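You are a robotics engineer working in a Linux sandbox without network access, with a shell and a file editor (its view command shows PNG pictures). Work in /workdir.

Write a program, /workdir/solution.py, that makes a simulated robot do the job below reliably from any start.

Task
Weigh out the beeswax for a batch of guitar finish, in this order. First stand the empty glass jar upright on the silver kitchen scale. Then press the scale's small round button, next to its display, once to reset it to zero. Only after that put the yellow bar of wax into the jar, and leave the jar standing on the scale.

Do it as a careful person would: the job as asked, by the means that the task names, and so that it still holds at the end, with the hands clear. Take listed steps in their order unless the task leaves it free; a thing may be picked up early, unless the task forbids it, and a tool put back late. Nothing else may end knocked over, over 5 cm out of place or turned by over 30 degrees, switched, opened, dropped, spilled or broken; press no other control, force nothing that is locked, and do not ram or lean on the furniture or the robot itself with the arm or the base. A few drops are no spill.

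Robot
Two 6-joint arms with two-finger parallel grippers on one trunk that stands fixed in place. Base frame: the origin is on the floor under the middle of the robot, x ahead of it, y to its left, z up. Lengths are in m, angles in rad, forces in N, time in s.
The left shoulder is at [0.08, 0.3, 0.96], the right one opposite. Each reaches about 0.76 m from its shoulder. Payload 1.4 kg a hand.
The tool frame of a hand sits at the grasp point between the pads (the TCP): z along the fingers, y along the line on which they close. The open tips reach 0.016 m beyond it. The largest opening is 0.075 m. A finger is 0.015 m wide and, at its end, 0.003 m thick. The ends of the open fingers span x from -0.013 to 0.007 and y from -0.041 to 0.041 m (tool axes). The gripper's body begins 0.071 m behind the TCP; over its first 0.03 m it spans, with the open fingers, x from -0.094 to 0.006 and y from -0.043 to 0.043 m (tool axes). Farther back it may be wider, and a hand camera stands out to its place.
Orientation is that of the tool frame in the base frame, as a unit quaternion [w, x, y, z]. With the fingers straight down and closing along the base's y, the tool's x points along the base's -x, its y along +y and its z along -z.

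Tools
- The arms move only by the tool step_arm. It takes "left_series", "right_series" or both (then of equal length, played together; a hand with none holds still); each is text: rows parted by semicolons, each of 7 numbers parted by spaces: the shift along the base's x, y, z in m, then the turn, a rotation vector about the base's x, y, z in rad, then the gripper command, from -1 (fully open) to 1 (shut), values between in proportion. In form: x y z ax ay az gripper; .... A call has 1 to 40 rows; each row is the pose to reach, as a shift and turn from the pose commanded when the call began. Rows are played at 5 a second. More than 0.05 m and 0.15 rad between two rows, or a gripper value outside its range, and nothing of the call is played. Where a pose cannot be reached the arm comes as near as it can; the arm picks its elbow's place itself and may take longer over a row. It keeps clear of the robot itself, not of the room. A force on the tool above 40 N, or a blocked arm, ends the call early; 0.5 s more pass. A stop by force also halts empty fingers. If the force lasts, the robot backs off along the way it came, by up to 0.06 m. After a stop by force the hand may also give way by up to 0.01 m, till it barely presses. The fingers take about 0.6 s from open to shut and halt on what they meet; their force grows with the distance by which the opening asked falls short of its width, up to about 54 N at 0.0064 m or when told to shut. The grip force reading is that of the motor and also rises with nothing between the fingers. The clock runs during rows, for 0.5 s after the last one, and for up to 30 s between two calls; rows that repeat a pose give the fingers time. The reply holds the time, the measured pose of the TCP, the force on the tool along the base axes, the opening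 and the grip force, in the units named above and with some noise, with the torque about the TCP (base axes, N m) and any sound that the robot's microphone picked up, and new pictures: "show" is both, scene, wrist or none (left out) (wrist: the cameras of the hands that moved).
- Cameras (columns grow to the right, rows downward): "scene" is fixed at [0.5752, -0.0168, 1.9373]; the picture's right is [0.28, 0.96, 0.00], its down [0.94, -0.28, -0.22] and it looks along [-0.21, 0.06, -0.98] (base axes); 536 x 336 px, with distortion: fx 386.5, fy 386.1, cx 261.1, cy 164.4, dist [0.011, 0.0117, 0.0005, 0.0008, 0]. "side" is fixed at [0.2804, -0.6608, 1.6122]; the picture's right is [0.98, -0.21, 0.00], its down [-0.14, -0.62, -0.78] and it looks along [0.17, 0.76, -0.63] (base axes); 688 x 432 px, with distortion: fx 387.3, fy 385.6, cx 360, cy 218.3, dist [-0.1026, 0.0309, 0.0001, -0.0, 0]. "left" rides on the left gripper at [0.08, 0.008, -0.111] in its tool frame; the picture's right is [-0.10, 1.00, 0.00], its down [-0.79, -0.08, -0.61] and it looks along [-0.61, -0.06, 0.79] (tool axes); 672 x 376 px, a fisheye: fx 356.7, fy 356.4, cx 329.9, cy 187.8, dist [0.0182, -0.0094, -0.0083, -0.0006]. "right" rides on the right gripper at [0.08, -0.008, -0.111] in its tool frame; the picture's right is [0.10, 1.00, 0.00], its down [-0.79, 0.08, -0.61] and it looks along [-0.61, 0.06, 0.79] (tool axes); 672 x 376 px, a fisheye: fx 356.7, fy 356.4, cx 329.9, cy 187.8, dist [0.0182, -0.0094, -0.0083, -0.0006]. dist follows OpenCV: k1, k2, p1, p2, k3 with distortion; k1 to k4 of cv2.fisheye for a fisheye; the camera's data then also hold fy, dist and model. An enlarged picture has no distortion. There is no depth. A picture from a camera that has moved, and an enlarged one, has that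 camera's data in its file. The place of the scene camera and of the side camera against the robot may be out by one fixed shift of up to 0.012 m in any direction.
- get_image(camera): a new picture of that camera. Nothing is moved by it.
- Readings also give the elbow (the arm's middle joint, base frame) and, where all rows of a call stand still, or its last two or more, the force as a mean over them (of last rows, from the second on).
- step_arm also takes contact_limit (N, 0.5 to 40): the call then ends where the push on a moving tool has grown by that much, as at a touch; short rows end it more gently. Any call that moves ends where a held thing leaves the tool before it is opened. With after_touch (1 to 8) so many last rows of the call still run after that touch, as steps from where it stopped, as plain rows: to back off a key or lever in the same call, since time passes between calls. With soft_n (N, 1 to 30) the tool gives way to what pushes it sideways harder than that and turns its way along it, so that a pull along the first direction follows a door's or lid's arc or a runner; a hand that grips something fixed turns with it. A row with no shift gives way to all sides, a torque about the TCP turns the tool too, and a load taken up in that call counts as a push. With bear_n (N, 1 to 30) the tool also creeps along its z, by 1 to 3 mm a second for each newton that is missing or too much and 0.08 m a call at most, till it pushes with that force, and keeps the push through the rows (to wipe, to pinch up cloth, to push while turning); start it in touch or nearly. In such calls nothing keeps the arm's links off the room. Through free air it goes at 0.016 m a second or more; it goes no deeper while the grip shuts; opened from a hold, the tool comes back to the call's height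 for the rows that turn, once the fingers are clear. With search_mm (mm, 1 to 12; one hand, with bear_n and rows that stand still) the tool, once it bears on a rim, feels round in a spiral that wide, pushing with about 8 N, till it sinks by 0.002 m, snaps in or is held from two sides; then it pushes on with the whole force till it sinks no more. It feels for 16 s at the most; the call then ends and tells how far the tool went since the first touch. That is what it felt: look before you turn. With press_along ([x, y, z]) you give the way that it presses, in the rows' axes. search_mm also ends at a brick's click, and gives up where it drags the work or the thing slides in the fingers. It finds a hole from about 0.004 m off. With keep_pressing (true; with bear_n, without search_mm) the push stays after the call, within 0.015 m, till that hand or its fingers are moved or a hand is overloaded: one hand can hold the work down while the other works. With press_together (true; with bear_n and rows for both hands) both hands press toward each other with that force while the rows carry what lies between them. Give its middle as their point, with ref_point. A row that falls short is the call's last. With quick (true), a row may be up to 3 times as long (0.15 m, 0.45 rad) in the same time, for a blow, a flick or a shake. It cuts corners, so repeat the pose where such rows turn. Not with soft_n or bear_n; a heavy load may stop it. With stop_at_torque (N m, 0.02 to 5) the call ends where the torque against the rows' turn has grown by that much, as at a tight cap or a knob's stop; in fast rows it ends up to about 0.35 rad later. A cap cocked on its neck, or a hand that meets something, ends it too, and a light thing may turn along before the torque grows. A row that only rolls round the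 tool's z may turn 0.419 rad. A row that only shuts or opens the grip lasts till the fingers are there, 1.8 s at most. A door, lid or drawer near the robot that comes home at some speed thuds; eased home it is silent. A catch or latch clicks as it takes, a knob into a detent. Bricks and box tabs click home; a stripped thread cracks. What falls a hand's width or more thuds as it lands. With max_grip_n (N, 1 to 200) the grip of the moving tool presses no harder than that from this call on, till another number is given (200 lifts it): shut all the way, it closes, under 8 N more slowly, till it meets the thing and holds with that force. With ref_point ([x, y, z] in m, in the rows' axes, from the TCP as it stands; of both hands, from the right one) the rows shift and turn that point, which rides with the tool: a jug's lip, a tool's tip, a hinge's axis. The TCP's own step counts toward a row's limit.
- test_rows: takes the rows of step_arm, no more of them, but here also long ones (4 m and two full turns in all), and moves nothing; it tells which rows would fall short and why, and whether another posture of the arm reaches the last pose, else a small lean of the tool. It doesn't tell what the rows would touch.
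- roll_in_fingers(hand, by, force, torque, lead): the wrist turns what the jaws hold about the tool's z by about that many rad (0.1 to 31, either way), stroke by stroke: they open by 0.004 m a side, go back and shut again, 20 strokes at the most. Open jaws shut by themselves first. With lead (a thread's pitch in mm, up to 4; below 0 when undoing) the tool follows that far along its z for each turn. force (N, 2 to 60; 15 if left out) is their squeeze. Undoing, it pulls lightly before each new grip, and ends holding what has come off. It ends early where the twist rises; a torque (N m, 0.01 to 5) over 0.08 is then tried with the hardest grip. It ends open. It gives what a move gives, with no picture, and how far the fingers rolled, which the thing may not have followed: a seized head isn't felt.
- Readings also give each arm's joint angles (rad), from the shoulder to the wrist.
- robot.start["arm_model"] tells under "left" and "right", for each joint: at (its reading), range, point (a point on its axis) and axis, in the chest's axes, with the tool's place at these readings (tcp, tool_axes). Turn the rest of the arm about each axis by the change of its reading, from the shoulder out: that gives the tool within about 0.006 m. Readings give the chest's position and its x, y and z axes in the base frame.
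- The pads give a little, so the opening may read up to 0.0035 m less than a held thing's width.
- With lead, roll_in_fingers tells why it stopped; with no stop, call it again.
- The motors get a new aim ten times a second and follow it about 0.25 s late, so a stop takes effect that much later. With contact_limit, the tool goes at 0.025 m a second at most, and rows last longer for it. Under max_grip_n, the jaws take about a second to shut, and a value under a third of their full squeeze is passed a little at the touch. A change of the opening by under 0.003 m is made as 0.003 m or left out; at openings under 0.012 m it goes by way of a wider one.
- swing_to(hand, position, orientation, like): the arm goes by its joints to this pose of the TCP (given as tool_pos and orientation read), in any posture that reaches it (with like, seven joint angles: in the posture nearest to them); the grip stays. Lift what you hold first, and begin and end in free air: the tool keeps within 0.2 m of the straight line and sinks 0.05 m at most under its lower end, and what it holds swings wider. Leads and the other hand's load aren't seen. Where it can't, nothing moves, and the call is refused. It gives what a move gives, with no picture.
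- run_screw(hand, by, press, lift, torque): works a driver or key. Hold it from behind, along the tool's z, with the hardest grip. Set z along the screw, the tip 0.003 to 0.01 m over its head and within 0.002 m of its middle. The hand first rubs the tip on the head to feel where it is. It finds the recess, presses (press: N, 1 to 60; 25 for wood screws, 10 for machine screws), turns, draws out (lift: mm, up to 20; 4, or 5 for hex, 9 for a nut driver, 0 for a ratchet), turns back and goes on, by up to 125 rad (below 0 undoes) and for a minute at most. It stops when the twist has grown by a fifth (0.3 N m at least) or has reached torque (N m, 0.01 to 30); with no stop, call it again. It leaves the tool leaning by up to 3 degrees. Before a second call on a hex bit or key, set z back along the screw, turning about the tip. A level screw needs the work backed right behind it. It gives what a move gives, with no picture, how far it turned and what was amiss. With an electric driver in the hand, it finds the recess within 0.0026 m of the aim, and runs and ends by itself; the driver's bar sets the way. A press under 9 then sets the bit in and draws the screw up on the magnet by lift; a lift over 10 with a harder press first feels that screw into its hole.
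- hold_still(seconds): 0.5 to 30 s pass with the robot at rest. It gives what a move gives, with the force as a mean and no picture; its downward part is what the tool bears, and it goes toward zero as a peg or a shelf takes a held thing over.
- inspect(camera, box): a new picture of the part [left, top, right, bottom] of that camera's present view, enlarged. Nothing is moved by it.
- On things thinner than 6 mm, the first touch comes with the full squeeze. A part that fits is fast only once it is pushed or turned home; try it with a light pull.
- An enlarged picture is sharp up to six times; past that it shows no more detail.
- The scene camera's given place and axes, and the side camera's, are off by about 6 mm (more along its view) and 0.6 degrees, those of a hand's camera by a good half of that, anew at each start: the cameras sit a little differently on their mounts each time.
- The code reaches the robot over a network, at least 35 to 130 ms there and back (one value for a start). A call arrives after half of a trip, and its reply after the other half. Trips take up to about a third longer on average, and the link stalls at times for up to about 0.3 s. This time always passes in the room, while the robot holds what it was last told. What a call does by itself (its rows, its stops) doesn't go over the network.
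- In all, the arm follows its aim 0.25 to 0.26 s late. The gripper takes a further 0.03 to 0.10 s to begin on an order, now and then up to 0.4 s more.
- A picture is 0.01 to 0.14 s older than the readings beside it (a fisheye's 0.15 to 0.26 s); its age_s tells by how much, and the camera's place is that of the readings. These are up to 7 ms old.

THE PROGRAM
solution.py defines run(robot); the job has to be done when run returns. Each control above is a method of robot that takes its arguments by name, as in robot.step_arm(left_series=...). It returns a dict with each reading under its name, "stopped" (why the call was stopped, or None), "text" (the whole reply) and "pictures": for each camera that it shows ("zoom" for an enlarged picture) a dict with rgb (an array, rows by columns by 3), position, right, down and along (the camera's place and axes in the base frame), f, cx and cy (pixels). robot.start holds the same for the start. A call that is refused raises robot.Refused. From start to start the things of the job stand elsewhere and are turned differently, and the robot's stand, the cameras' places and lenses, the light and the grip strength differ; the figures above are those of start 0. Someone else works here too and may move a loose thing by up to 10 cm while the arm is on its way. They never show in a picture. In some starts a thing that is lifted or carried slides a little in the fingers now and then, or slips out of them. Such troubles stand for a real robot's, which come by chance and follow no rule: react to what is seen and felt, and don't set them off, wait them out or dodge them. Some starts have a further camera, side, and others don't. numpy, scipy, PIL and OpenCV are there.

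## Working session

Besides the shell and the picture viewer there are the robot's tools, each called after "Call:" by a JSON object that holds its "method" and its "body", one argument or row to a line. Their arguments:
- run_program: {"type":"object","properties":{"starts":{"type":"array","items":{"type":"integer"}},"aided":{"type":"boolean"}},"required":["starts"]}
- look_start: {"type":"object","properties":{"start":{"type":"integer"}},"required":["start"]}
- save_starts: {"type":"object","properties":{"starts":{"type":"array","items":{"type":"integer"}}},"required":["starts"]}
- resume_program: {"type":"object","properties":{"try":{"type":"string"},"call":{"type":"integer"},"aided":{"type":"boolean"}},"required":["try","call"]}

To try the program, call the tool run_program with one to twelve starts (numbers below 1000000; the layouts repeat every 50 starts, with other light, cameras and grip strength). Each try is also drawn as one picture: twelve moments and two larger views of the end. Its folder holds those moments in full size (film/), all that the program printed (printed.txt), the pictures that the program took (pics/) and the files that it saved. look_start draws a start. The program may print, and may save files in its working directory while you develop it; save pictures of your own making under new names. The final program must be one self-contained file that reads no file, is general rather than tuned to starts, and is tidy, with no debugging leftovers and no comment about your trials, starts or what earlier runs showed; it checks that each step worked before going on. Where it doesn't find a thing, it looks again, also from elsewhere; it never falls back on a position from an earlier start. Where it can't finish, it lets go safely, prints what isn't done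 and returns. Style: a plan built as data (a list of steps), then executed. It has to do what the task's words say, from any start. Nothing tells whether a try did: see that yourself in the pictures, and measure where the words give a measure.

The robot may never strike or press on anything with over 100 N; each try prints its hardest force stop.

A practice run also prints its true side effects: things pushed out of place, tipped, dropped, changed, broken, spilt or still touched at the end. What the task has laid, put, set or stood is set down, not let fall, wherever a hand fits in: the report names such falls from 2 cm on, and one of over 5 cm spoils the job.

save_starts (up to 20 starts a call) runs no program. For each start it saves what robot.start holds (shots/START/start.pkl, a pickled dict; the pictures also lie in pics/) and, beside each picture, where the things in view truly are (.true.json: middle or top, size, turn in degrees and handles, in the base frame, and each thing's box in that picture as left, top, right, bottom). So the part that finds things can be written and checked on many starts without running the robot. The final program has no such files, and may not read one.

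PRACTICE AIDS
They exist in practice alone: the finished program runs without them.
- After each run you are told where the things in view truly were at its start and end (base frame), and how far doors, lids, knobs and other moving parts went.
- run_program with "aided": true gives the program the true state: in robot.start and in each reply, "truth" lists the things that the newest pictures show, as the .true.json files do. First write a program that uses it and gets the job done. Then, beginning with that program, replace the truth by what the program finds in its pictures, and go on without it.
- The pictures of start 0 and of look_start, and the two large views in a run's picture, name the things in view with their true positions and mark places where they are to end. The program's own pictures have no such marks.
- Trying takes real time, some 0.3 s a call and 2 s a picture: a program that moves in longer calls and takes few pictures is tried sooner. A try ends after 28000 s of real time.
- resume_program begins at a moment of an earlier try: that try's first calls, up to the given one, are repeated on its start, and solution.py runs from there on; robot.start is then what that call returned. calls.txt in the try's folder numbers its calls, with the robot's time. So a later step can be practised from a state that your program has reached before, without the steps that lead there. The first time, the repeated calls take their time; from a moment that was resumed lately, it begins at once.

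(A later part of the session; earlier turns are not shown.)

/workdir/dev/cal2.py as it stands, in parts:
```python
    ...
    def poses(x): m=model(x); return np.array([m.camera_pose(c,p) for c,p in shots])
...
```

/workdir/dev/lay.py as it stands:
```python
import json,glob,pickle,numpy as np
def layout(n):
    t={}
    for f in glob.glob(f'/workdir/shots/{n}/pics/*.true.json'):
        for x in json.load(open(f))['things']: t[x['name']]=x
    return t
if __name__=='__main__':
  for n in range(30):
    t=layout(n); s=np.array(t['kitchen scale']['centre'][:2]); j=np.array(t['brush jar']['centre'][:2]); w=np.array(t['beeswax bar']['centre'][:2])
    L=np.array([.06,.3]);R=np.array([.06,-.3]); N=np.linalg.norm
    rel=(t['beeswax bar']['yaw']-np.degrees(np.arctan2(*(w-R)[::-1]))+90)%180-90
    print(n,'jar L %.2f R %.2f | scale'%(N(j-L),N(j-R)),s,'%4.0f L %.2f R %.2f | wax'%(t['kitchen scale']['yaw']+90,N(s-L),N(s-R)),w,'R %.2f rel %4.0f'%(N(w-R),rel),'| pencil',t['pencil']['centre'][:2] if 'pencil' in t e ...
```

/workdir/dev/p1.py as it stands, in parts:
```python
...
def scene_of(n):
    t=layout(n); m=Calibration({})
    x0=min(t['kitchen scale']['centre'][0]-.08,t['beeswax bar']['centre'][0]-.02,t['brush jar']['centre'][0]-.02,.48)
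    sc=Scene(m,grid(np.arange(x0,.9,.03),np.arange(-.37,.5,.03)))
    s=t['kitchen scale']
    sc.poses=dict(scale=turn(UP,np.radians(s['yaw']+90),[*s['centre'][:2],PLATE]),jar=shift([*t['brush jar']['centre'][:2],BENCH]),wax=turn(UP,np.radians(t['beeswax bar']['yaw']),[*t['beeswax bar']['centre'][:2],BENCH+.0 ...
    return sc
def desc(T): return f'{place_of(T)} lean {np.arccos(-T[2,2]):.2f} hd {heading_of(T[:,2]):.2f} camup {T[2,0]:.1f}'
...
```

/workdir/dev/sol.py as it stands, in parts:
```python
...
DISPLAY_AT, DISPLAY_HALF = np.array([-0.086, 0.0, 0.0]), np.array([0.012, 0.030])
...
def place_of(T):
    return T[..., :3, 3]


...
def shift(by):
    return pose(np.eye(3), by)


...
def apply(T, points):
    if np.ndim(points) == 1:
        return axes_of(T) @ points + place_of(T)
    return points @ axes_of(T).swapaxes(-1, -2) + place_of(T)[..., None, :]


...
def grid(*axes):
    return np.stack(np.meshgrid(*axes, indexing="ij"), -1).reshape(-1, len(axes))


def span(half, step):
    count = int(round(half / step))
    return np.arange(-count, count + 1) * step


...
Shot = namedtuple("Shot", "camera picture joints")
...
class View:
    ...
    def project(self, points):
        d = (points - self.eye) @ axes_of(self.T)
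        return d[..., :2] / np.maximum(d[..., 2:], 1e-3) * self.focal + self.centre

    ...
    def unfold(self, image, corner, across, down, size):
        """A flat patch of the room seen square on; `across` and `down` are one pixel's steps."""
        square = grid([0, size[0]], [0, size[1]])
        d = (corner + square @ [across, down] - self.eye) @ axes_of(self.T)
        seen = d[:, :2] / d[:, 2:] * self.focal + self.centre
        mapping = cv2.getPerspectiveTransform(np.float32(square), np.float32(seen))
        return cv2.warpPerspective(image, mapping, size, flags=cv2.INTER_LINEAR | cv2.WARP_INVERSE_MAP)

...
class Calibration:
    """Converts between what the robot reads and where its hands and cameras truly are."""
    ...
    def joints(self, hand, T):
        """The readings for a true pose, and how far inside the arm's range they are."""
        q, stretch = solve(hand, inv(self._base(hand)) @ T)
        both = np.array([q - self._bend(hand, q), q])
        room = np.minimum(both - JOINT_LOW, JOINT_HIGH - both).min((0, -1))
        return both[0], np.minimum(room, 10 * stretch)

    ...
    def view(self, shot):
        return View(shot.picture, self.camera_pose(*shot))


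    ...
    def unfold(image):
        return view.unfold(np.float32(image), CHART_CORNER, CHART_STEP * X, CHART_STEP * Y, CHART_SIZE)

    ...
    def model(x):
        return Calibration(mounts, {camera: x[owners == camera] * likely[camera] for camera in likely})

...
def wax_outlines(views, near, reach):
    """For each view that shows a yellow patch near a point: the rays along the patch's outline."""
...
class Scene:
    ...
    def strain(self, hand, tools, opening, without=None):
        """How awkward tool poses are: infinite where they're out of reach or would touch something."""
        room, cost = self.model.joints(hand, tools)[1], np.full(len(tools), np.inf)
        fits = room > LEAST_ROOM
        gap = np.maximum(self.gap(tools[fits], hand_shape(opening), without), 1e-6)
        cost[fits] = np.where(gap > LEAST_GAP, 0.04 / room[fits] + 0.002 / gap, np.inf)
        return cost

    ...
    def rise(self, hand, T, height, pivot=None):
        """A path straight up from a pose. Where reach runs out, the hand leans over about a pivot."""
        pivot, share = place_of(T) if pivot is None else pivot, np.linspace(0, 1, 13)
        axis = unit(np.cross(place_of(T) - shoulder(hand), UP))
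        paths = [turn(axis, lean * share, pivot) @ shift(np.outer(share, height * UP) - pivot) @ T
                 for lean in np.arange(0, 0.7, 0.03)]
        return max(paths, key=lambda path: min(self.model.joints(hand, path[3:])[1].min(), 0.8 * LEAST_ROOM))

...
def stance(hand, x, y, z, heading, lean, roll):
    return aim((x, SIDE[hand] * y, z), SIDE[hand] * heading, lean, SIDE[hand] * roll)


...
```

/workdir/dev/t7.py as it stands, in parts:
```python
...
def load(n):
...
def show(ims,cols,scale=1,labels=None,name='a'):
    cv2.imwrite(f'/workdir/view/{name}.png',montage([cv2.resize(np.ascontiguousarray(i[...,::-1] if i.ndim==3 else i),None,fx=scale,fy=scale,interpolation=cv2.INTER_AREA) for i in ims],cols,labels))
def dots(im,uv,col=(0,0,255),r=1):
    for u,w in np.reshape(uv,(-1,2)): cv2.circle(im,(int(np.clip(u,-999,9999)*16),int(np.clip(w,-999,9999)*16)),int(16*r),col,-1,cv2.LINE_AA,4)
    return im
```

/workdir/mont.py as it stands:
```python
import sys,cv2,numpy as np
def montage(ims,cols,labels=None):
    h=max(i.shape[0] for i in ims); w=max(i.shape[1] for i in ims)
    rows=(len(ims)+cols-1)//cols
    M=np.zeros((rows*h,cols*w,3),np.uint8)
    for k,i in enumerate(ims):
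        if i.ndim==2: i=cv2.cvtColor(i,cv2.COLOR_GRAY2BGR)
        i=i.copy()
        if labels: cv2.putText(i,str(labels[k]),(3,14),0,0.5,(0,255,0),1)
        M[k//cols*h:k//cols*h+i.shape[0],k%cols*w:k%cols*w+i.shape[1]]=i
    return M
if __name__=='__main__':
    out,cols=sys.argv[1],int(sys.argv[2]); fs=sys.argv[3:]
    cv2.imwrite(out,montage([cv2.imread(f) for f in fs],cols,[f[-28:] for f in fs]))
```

```bash
cd /workdir/dev; cat > rl.py <<'E'
from t7 import *
import glob
def readlog(path):
    if not path.startswith('/'): path='/workdir/runs/'+path
    f=open(path+'/log.pkl','rb'); L=[]
    while True:
        try: L.append(pickle.load(f))
        except EOFError: break
    m=None
    for k,n,a,t in L:
        if k=='model': m=Calibration(a[1],a[0]); m.spots=a[2]
    return L,m
def events(L,m,kinds):
    shots=[]
    for k,n,a,t in L:
        if k=='shots': shots=[Shot(*s) for s in a[0]]
        if k in kinds: yield k,n,a,t,shots,[m.view(s) for s in shots]
E
cat > r1.py <<'E'
from rl import *
ims=[];lab=[]
for r in ('009_start0','009_start2'):
    L,m=readlog(r)
    for k,n,a,t,shots,views in events(L,m,['display']):
        T=a[0]
        for s,v in zip(shots,views):
            im=v.unfold(v.rgb,apply(T,DISPLAY_AT+[.016,.036,0]),-.0004*T[:3,1],-.0004*T[:3,0],(180,80)); ims.append(np.uint8(im)); lab.append(f'{n} {s.camera}')
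show(ims,8,1,lab)
E
python3 r1.py; awk '/^\[332\] call/{p=1} p' ../runs/009_start2/log.txt | grep -v "shots\|route\|edges" | cut -c1-170 | head -90
```

```text
[332] call t=256.8 r n4 [ 573.5 -276.3  976.6] dq[-2.7  2.7 15.3 -3.8  3.4 -3.6] F[-0.3  0.1  0.8] w24.4 g33.2 {'max_grip_n': 35}  
[336] follow wax [-0.001  0.001  0.    -0.002 -0.003  0.04 ] 124.024 0.85 3
[336] held wax  ok at [ 573.5 -275.5  936.2] moved [-1.   1.3  0.2 -0.1 -0.2  2.3] up 0.3 | err [1.5 0.5 0.2] tilt 90 foot [0.9, 0.971]
[337] call t=259.6 r n8 [ 570.8 -276.6 1014.5] dq[-0.  -4.9  6.4  1.2  1.5 -0.4] F[-12.   -1.7  -6.8] w24.4 g33.4   
[337] settle [ 1.4  0.2 -0.5  0.1 -0.1  0. ]
[341] follow wax [-0.001  0.     0.     0.003 -0.002 -0.007] 100.304 0.875 3
[341] held wax  ok at [ 571.2 -275.6  974.7] moved [-0.9  0.1  0.   0.2 -0.1 -0.4] up 0.2 | err [2.2 0.4 0.7] tilt 90 foot [0.939, 1.009]
[341] goal [476.3 -49.  972. ] (np.float64(3.0087925209264137),)
[342] call t=263.9 r n15 [ 460.7  -60.1 1117.3] dq[ -2.2 -16.7  33.6  -8.4   7.3   9.4] F[5.2 3.  4.4] w24.4 g33.3   
[342] settle [ 1.3  4.1  2.   0.2 -0.4  1. ]
[343] call t=264.7 r n1 [ 460.   -58.9 1116. ] dq[ -2.7 -28.4  53.3 -19.9   6.7   6.4] F[-3.  -2.2 -3.9] w24.4 g33.6   
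[343] settle [ 2.   2.9  3.3  0.4 -0.5  0.3]
[344] call t=265.7 r n1 [ 460.   -58.3 1114.8] dq[ -3.7 -26.9  48.2 -18.4   4.8   2.4] F[5.4 2.5 5.2] w24.4 g33.5   
[344] settle [ 2.   2.3  4.5  0.5 -0.7 -0.1]
[345] call t=266.5 r n1 [ 460.6  -58.  1113.9] dq[ -5.4 -23.1  40.9 -12.5   2.9   0.6] F[-1.5 -2.4 -2.9] w24.4 g33.3   
[345] settle [ 1.5  1.8  5.3  0.6 -1.  -0.1]
[346] call t=267.3 r n1 [ 462.8  -56.9 1115.4] dq[-6.3 -8.2 18.9 -1.4  3.2 -2.5] F[-1.2 -1.8 -3.2] w24.4 g33.4   
[346] settle [-0.8  0.7  3.8  0.5 -0.6 -0.1]
[347] call t=268.1 r n1 [ 462.1  -55.6 1116.1] dq[-4.6  2.6  3.1 10.3  1.9 -4.4] F[-6.5 -5.6 -7.8] w24.4 g33.3   
[347] settle [-0.2 -0.5  3.1  0.5 -0.6 -0.3]
[348] call t=268.9 r n1 [ 463.7  -54.5 1115.2] dq[-4.1  5.2 12.2  0.5  1.6 -4.9] F[4.7 2.2 4.5] w24.4 g33.2   
[352] spot jar 0.015 ok at [476.2 -48.8 973. ] moved [-0.2  0.2  0.   0.   0.   0. ] up 0.0 | err [2.2 1.2 0. ] tilt 0 foot [0.918, 1.028]
[356] follow wax [ 0.    -0.    -0.001 -0.022 -0.024  0.013] 192.652 0.712 3
[356] held wax  ok at [ 469.6  -52.9 1073.3] moved [ 0.3 -0.  -0.7 -1.3 -1.4  0.7] up 8.9 | err [1.6 1.1 1.3] tilt 90 foot [1.035, 1.11]
[356] goal [476.2 -48.8 972. ] (np.float64(3.243575372452164),)
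[357] call t=271.7 r n3 [ 460.9  -59.2 1118.4] dq[  1.9 -17.3  34.  -11.5   6.3  -7.5] F[-2.6 -0.2 -2. ] w24.4 g33.6   
[357] settle [ 2.4  0.9  1.4  0.6  0.  -0.4]
[358] call t=272.5 r n1 [ 460.9  -59.1 1117.4] dq[  3.6 -10.4  17.1  -0.5   8.2  -9.9] F[0.2 0.9 0.1] w24.4 g33.3   
[358] settle [ 2.4  0.8  2.3  0.7 -0.4 -0.3]
[359] call t=273.3 r n1 [ 462.5  -58.4 1114.3] dq[ 4.  -7.8 29.3 -3.7  9.  -7.3] F[3.9 2.4 2.2] w24.4 g32.6   
[359] settle [ 0.8  0.1  5.4  0.6 -0.8  0. ]
[360] call t=274.1 r n1 [ 462.9  -59.4 1119. ] dq[  1.5 -13.9  33.3  -7.    7.3  -6.3] F[-4.2 -2.1 -5.9] w24.4 g33.3   
[360] settle [ 0.4  1.1  0.7  0.  -0.2  0.1]
[361] call t=275.7 r n5 [ 467.8  -54.8 1089.3] dq[-2.2  1.3 12.1  3.8 -3.5 -0.3] F[-1.2 -0.6 -1.3] w24.4 g33.1   
[361] settle [ 1.3  1.6  4.6  0.3 -0.9  0.1]
[362] call t=276.5 r n1 [ 468.   -54.2 1090.8] dq[-2.1  0.  18.4  3.3 -3.6 -1.5] F[-4.3 -1.9 -4.9] w24.4 g32.9   
[362] settle [ 0.7  1.6  3.2  0.3 -0.6  0.1]
[363] call t=277.3 r n1 [ 468.8  -53.4 1097.4] dq[-2.6  3.5 -4.9 12.8 -2.8 -0.5] F[-3.8 -3.4 -5.1] w24.4 g33.8   
[363] settle [-0.3  0.8 -3.4 -0.1  0.3  0.1]
[364] call t=278.1 r n1 [ 468.8  -53.4 1097.5] dq[ -3.6   6.  -14.3  19.6  -2.7  -0.8] F[-4. -3. -4.] w24.4 g33.2   
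[364] settle [-0.3  0.8 -3.5 -0.1  0.3  0.1]
[365] call t=278.9 r n1 [ 468.5  -52.6 1096.5] dq[-2.6  3.1 -8.6 17.  -2.2 -1.9] F[6.5 2.7 5.5] w24.4 g33.0   
[365] settle [ 0.1 -0.  -2.5 -0.1  0.3 -0. ]
[366] call t=279.6 r n1 [ 468.6  -52.4 1093.8] dq[-2.1  4.9 -7.3 16.9 -1.4 -1.6] F[6.9 3.6 6.2] w24.4 g32.7   
[366] settle [-0.  -0.2  0.2  0.1  0.  -0. ]
[367] call t=281.2 r n5 [ 472.   -52.3 1063. ] dq[-2.  -4.5 22.6 -2.7 -1.2 -0. ] F[-8.1 -4.  -5.7] w24.4 g33.7   
[367] settle [ 2.3  1.2  4.8  0.4 -0.8 -0.1]
[368] call t=282.0 r n1 [ 472.   -51.4 1066.7] dq[-0.1 -6.8 16.9  0.7 -1.1 -1.2] F[-4.9 -2.5 -3.6] w24.4 g33.1   
[368] settle [ 1.8  1.   1.1  0.2 -0.4 -0. ]
[369] call t=282.8 r n1 [ 473.6  -50.7 1068.5] dq[-0.4 -7.2 14.2 -0.6 -0.6 -0.5] F[1.4 1.5 1.3] w24.4 g33.6   
[369] settle [ 0.2  0.2 -0.7 -0.   0.1 -0. ]
[370] call t=284.4 r n5 [ 474.2  -50.  1038.2] dq[-0.4 -8.3 22.9 -3.9 -0.1 -0.5] F[3.9 2.5 2.7] w24.4 g33.6   
[370] settle [ 2.4  1.9  3.   0.3 -0.5  0. ]
[371] call t=285.2 r n1 [ 474.3  -50.  1038. ] dq[ -1.2 -10.2  26.2  -2.7  -0.9  -1. ] F[-2.7 -1.5 -2.3] w24.4 g33.5   
[371] settle [ 2.4  1.7  3.2  0.3 -0.6 -0. ]
[372] call t=286.0 r n1 [ 475.7  -49.2 1041.8] dq[ -1.3 -10.8  17.4   1.   -0.3  -1.7] F[-8.  -4.5 -6.2] w24.4 g33.1   
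[372] settle [ 0.9  1.  -0.5  0.1 -0.1  0. ]
[373] call t=286.9 r n1 [ 477.6  -48.4 1041.5] dq[-2.8 -4.4  7.4  3.5 -1.5 -0.8] F[3.3 2.8 2.5] w24.4 g33.5   
[373] settle [-0.8 -0.3 -0.2 -0.  -0.  -0. ]
[374] call t=288.5 r n5 [ 475.   -48.9 1011.5] dq[ 0.2 -2.9 13.1  4.1  0.7  0.7] F[3.6 2.2 2.3] w24.4 g33.5   
[374] settle [ 2.5  2.4  3.   0.4 -0.7  0.1]
[375] call t=289.2 r n1 [ 476.8  -47.7 1016.4] dq[-0.6 -0.4 -2.8 14.8 -0.  -0. ] F[-10.   -6.4  -7. ] w24.4 g33.3   
[375] settle [ 0.6  1.  -1.9  0.1 -0.2  0.1]
[376] call t=290.0 r n1 [ 477.7  -47.8 1017. ] dq[-2.7 -3.5 -3.5 14.1 -1.  -1.1] F[0.6 0.9 0.6] w24.4 g33.6   
[376] settle [ 0.1  0.6 -2.4 -0.1  0.1  0. ]
[377] call t=290.9 r n1 [ 477.7  -46.9 1016.6] dq[-1.8 -3.1 -8.  16.3 -0.9  0.1] F[ 0.4 -0.5  1.5] w24.4 g33.3   
[377] settle [-0.4  0.4 -2.  -0.1  0.1  0.1]
[378] call t=291.6 r n1 [ 477.4  -47.1 1012.7] dq[-2.6 -3.2  1.9 10.7 -1.  -0. ] F[2.  2.3 0.9] w24.4 g32.9   
[378] settle [-0.   0.7  1.9  0.1 -0.2  0.1]
[379] call t=292.4 r n1 [ 477.1  -46.7 1012.6] dq[-3.  -4.5  8.7  6.5 -3.3 -1.3] F[-1.6 -1.6 -1.6] w24.4 g33.4   
[379] settle [ 0.2  0.4  2.  -0.  -0.2 -0. ]
[380] call t=293.2 r n1 [ 477.3  -47.  1012.6] dq[-4.5 -5.2 14.4  3.1 -5.  -2.1] F[-3.6 -2.3 -2.2] w24.4 g33.0   
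[384] follow wax [ 0.001  0.001  0.001  0.     0.007 -0.037] 255.097 0.812 4
[384] held wax  ok at [477.  -48.5 971.2] moved [ 1.3  0.6  1.2  0.   0.4 -2.1] up 0.6 | err [2.  1.5 0.2] tilt 91 foot [0.935, 1.006]
[385] call t=295.7 r n4 [ 477.   -47.4 1012.5] dq[-4.4 -4.5 12.8  6.3 -3.7 -2.4] F[ 0.   0.1 -0. ] w32.5 g0.0 {'max_grip_n': 35}  
[386] call t=298.3 r n10 [ 474.2  -51.4 1069.6] dq[ -1.5 -17.6  21.5 -12.7   0.5   0.3] F[4.6 4.8 4.5] w32.5 g0.0   
[387] call t=300.9 r n10 [ 252.9 -279.8 1083.3] dq[ 3.2  6.1 -9.8 -5.   6.3  1.9] F[0.7 2.1 2.9] w32.5 g0.0   
[388] call t=301.9 r n2 [ 252.9 -279.8 1083.4] dq[  3.2   6.1 -10.2  -4.9   6.8   3.8] F[1.3 0.7 2.1] w32.5 g0.0   
[392] display ()
[396] spot jar 0.015 ok at [476.8 -50.3 973. ] moved [ 0.7 -1.5  0.   0.   0.   0. ] up 0.0 | err [1.8 0.7 0. ] tilt 0 foot [0.918, 1.028]
```

View /workdir/view/a.png

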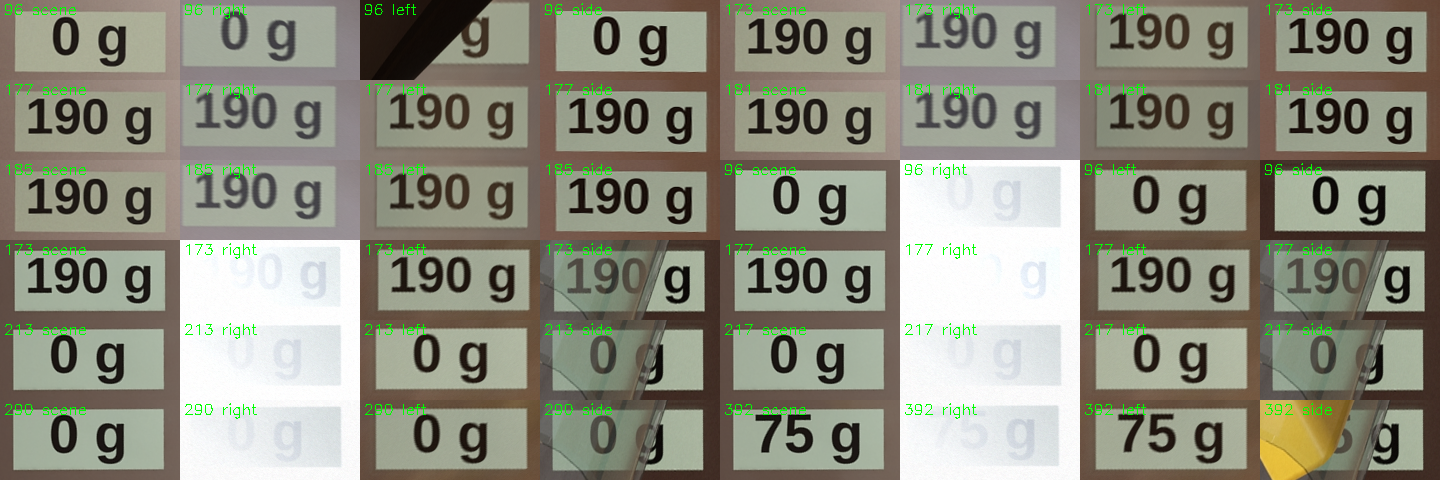

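```bash
cd /workdir/dev; cat > r2.py <<'E'
from rl import *
from p1 import scene_of,desc
sc=scene_of(0); sc.poses['jar']=shift([.535,-.011,PLATE])
heading, lean = grid(span(np.pi, 0.2), np.arange(0.3, 1.0, 0.05)).T
presses = aim(BUTTON_AT, heading, lean) @ shift(-TIP + 0.011 * X)
for hand in SIDE:
    c=sc.strain(hand, shift(0.004 * UP) @ sc.poses["scale"] @ presses, 0) + lean
    T=sc.poses['scale']@presses[c.argmin()]; print(hand,c.min(),desc(T)); p=sc.rise(hand,T,.04); print(*sc.model.joints(hand,p[::4]),desc(p[-1]))
L,m=readlog('009_start0'); print({k:v*1000 for k,v in m.errors.items()}); print([m.joints(h,stance(h,*WATCHING)) for h in SIDE])
L,m=readlog('009_start2'); ims=[]
for k,n,a,t,shots,views in events(L,m,['spot']):
    if n in(310,318):
        for v in views:
            im=np.uint8(v.rgb); 
            for e,r in wax_outlines([v],place_of(a[1]),a[2]): dots(im,v.project(e+r),r=2)
            ims.append(cv2.resize(im,(400,400)))
show(ims,4)
E
python3 r2.py
```

```text
left inf [ 0.456 -0.04   0.935] lean 0.30 hd 2.82 camup -0.3
[[ 0.704  1.169  0.239  2.002  1.459 -2.773]
 [ 0.704  1.145  0.239  2.016  1.459 -2.773]
 [ 0.704  1.122  0.239  2.029  1.459 -2.773]
 [ 0.704  1.099  0.239  2.043  1.459 -2.773]] [-0.714 -0.714 -0.714 -0.714] [ 0.455 -0.039  0.975] lean 0.27 hd 2.86 camup -0.3
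right inf [ 0.456 -0.04   0.935] lean 0.30 hd 2.82 camup -0.3
[[ 0.57   1.125  0.239  1.959  1.337 -2.274]
 [ 0.569  0.862  0.681  1.679  1.336 -2.275]
 [ 0.569  0.685  0.948  1.49   1.335 -2.275]
 [ 0.568  0.533  1.162  1.327  1.334 -2.276]] [-0.423 -0.216 -0.216 -0.217] [ 0.446 -0.046  0.973] lean 0.26 hd 1.72 camup -0.1
{'scene': array([ -0.208,   1.124, -12.561,   4.602,   8.963,  -6.298]), 'side': array([-0.147,  4.763,  7.816, -8.013,  4.49 , -0.811]), 'left': array([  0.528,   1.965,   8.831,  -3.172,   3.791,   2.994,  -0.227,  -0.985,   2.879,  -2.981, -22.509,  -2.917,   7.234,   6.548,  18.152,  -4.058,  42.21 ,  -8.346]), 'right': array([  2.497,  -4.247,   1.826,   2.96 ,   5.766,   3.681,  -6.6  ,   3.11 ,   6.306,   1.714,  -8.778,   3.423,   8.722,  -0.359,  16.958, -28.585,  34.689, -32.471])}
[(array([ 0.026, -0.485,  1.804,  1.338,  1.381, -0.27 ]), np.float64(0.19833315604952872)), (array([ 0.008, -0.475,  1.811,  1.342,  1.381, -0.26 ]), np.float64(0.19448577256135757))]
```

View /workdir/view/a.png

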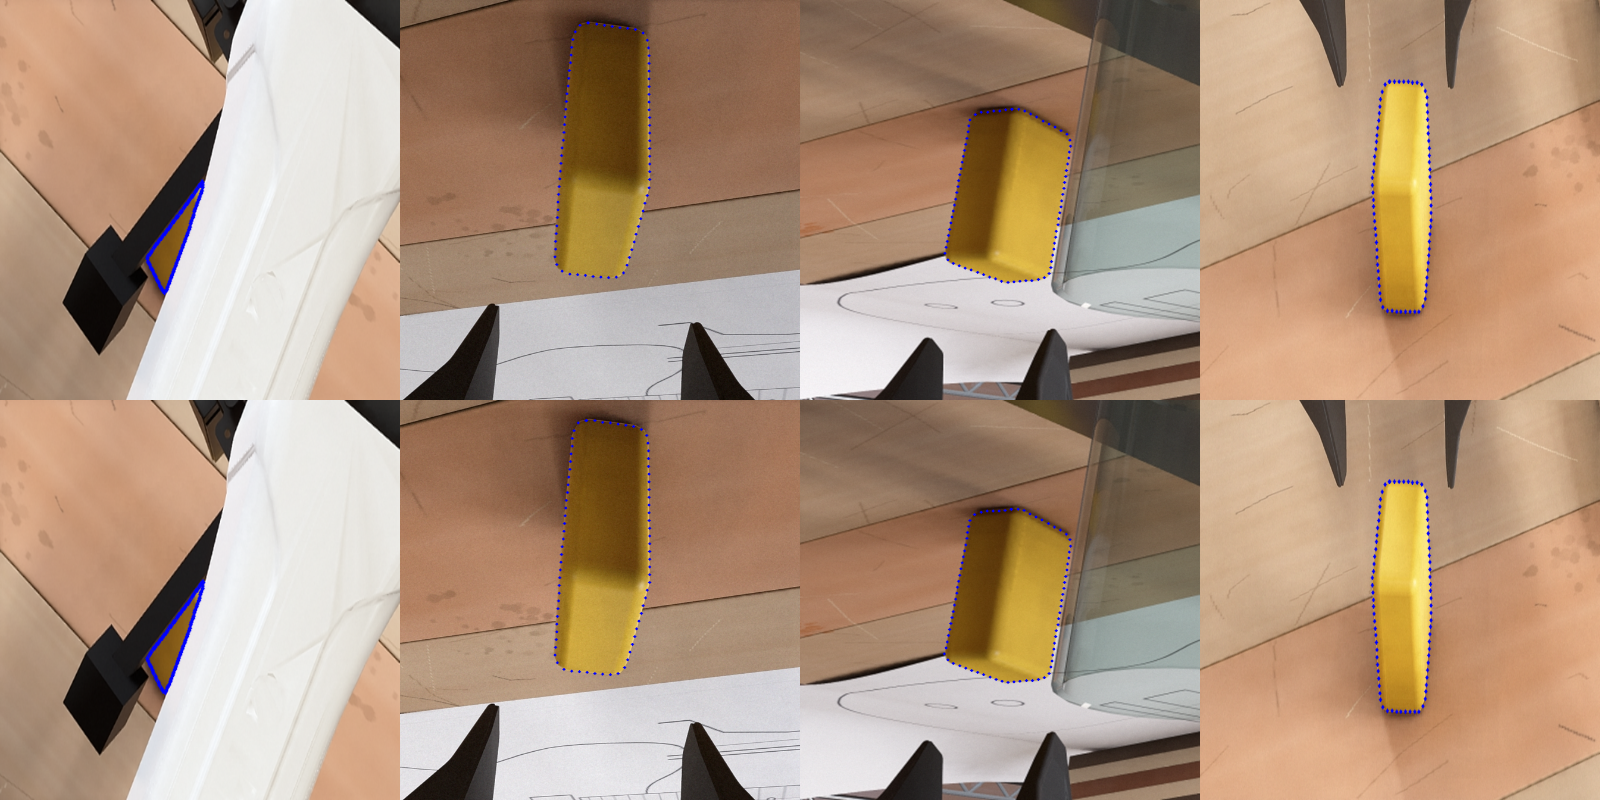

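```bash
cd /workdir/dev; ls ../runs/009_start2/pics | wc -l; ls ../runs/009_start2/pics | sed -n '150,200p' | tr '\n' ' '; python3 - <<'E'
from rl import *
import json
fs=sorted(glob.glob('/workdir/runs/009_start2/pics/*.png'))
calls=[l.split() for l in open('/workdir/runs/009_start2/calls.txt')]
ins=[int(c[0]) for c in calls if c[-1]=='inspect']; print(len(fs),len(ins))
off=len(fs)-len(ins)
ims=[cv2.resize(cv2.imread(fs[off+i])[...,::-1],(330,330)) for i,c in enumerate(ins) if 188<c<206]
show(ims,5)
L,m=readlog('009_start2')
for k,n,a,t in L:
    if k=='call' and n==194: print(a[0]['text'][-300:])
E
```

```text
444
137_zoom.png 138_zoom.json 138_zoom.png 139_zoom.json 139_zoom.png 140_zoom.json 140_zoom.png 149_zoom.json 149_zoom.png 150_zoom.json 150_zoom.png 151_zoom.json 151_zoom.png 152_zoom.json 152_zoom.png 153_zoom.json 153_zoom.png 155_zoom.json 155_zoom.png 156_zoom.json 156_zoom.png 157_zoom.json 157_zoom.png 167_zoom.json 167_zoom.png 168_zoom.json 168_zoom.png 169_zoom.json 169_zoom.png 170_zoom.json 170_zoom.png 177_zoom.json 177_zoom.png 178_zoom.json 178_zoom.png 179_zoom.json 179_zoom.png 180_zoom.json 180_zoom.png 181_zoom.json 181_zoom.png 182_zoom.json 182_zoom.png 183_zoom.json 183_zoom.png 184_zoom.json 184_zoom.png 185_zoom.json 185_zoom.png 186_zoom.json 186_zoom.png 222 218
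e: 38.1
right_joint angles: [0.52, 0.4, 0.0, 1.492, 1.166, 1.262, -1.381]
right_elbow: [0.1672, -0.239, 1.2032]
right joints allow a turn about the tool's z of: [3.491, -0.524]
chest position: [-0.0001, 0.0001, 0.96]
chest axes: [[1.0, 0.0, 0.0001], [0.0, 1.0, 0.0], [-0.0001, 0.0, 1.0]]
heard: click
```

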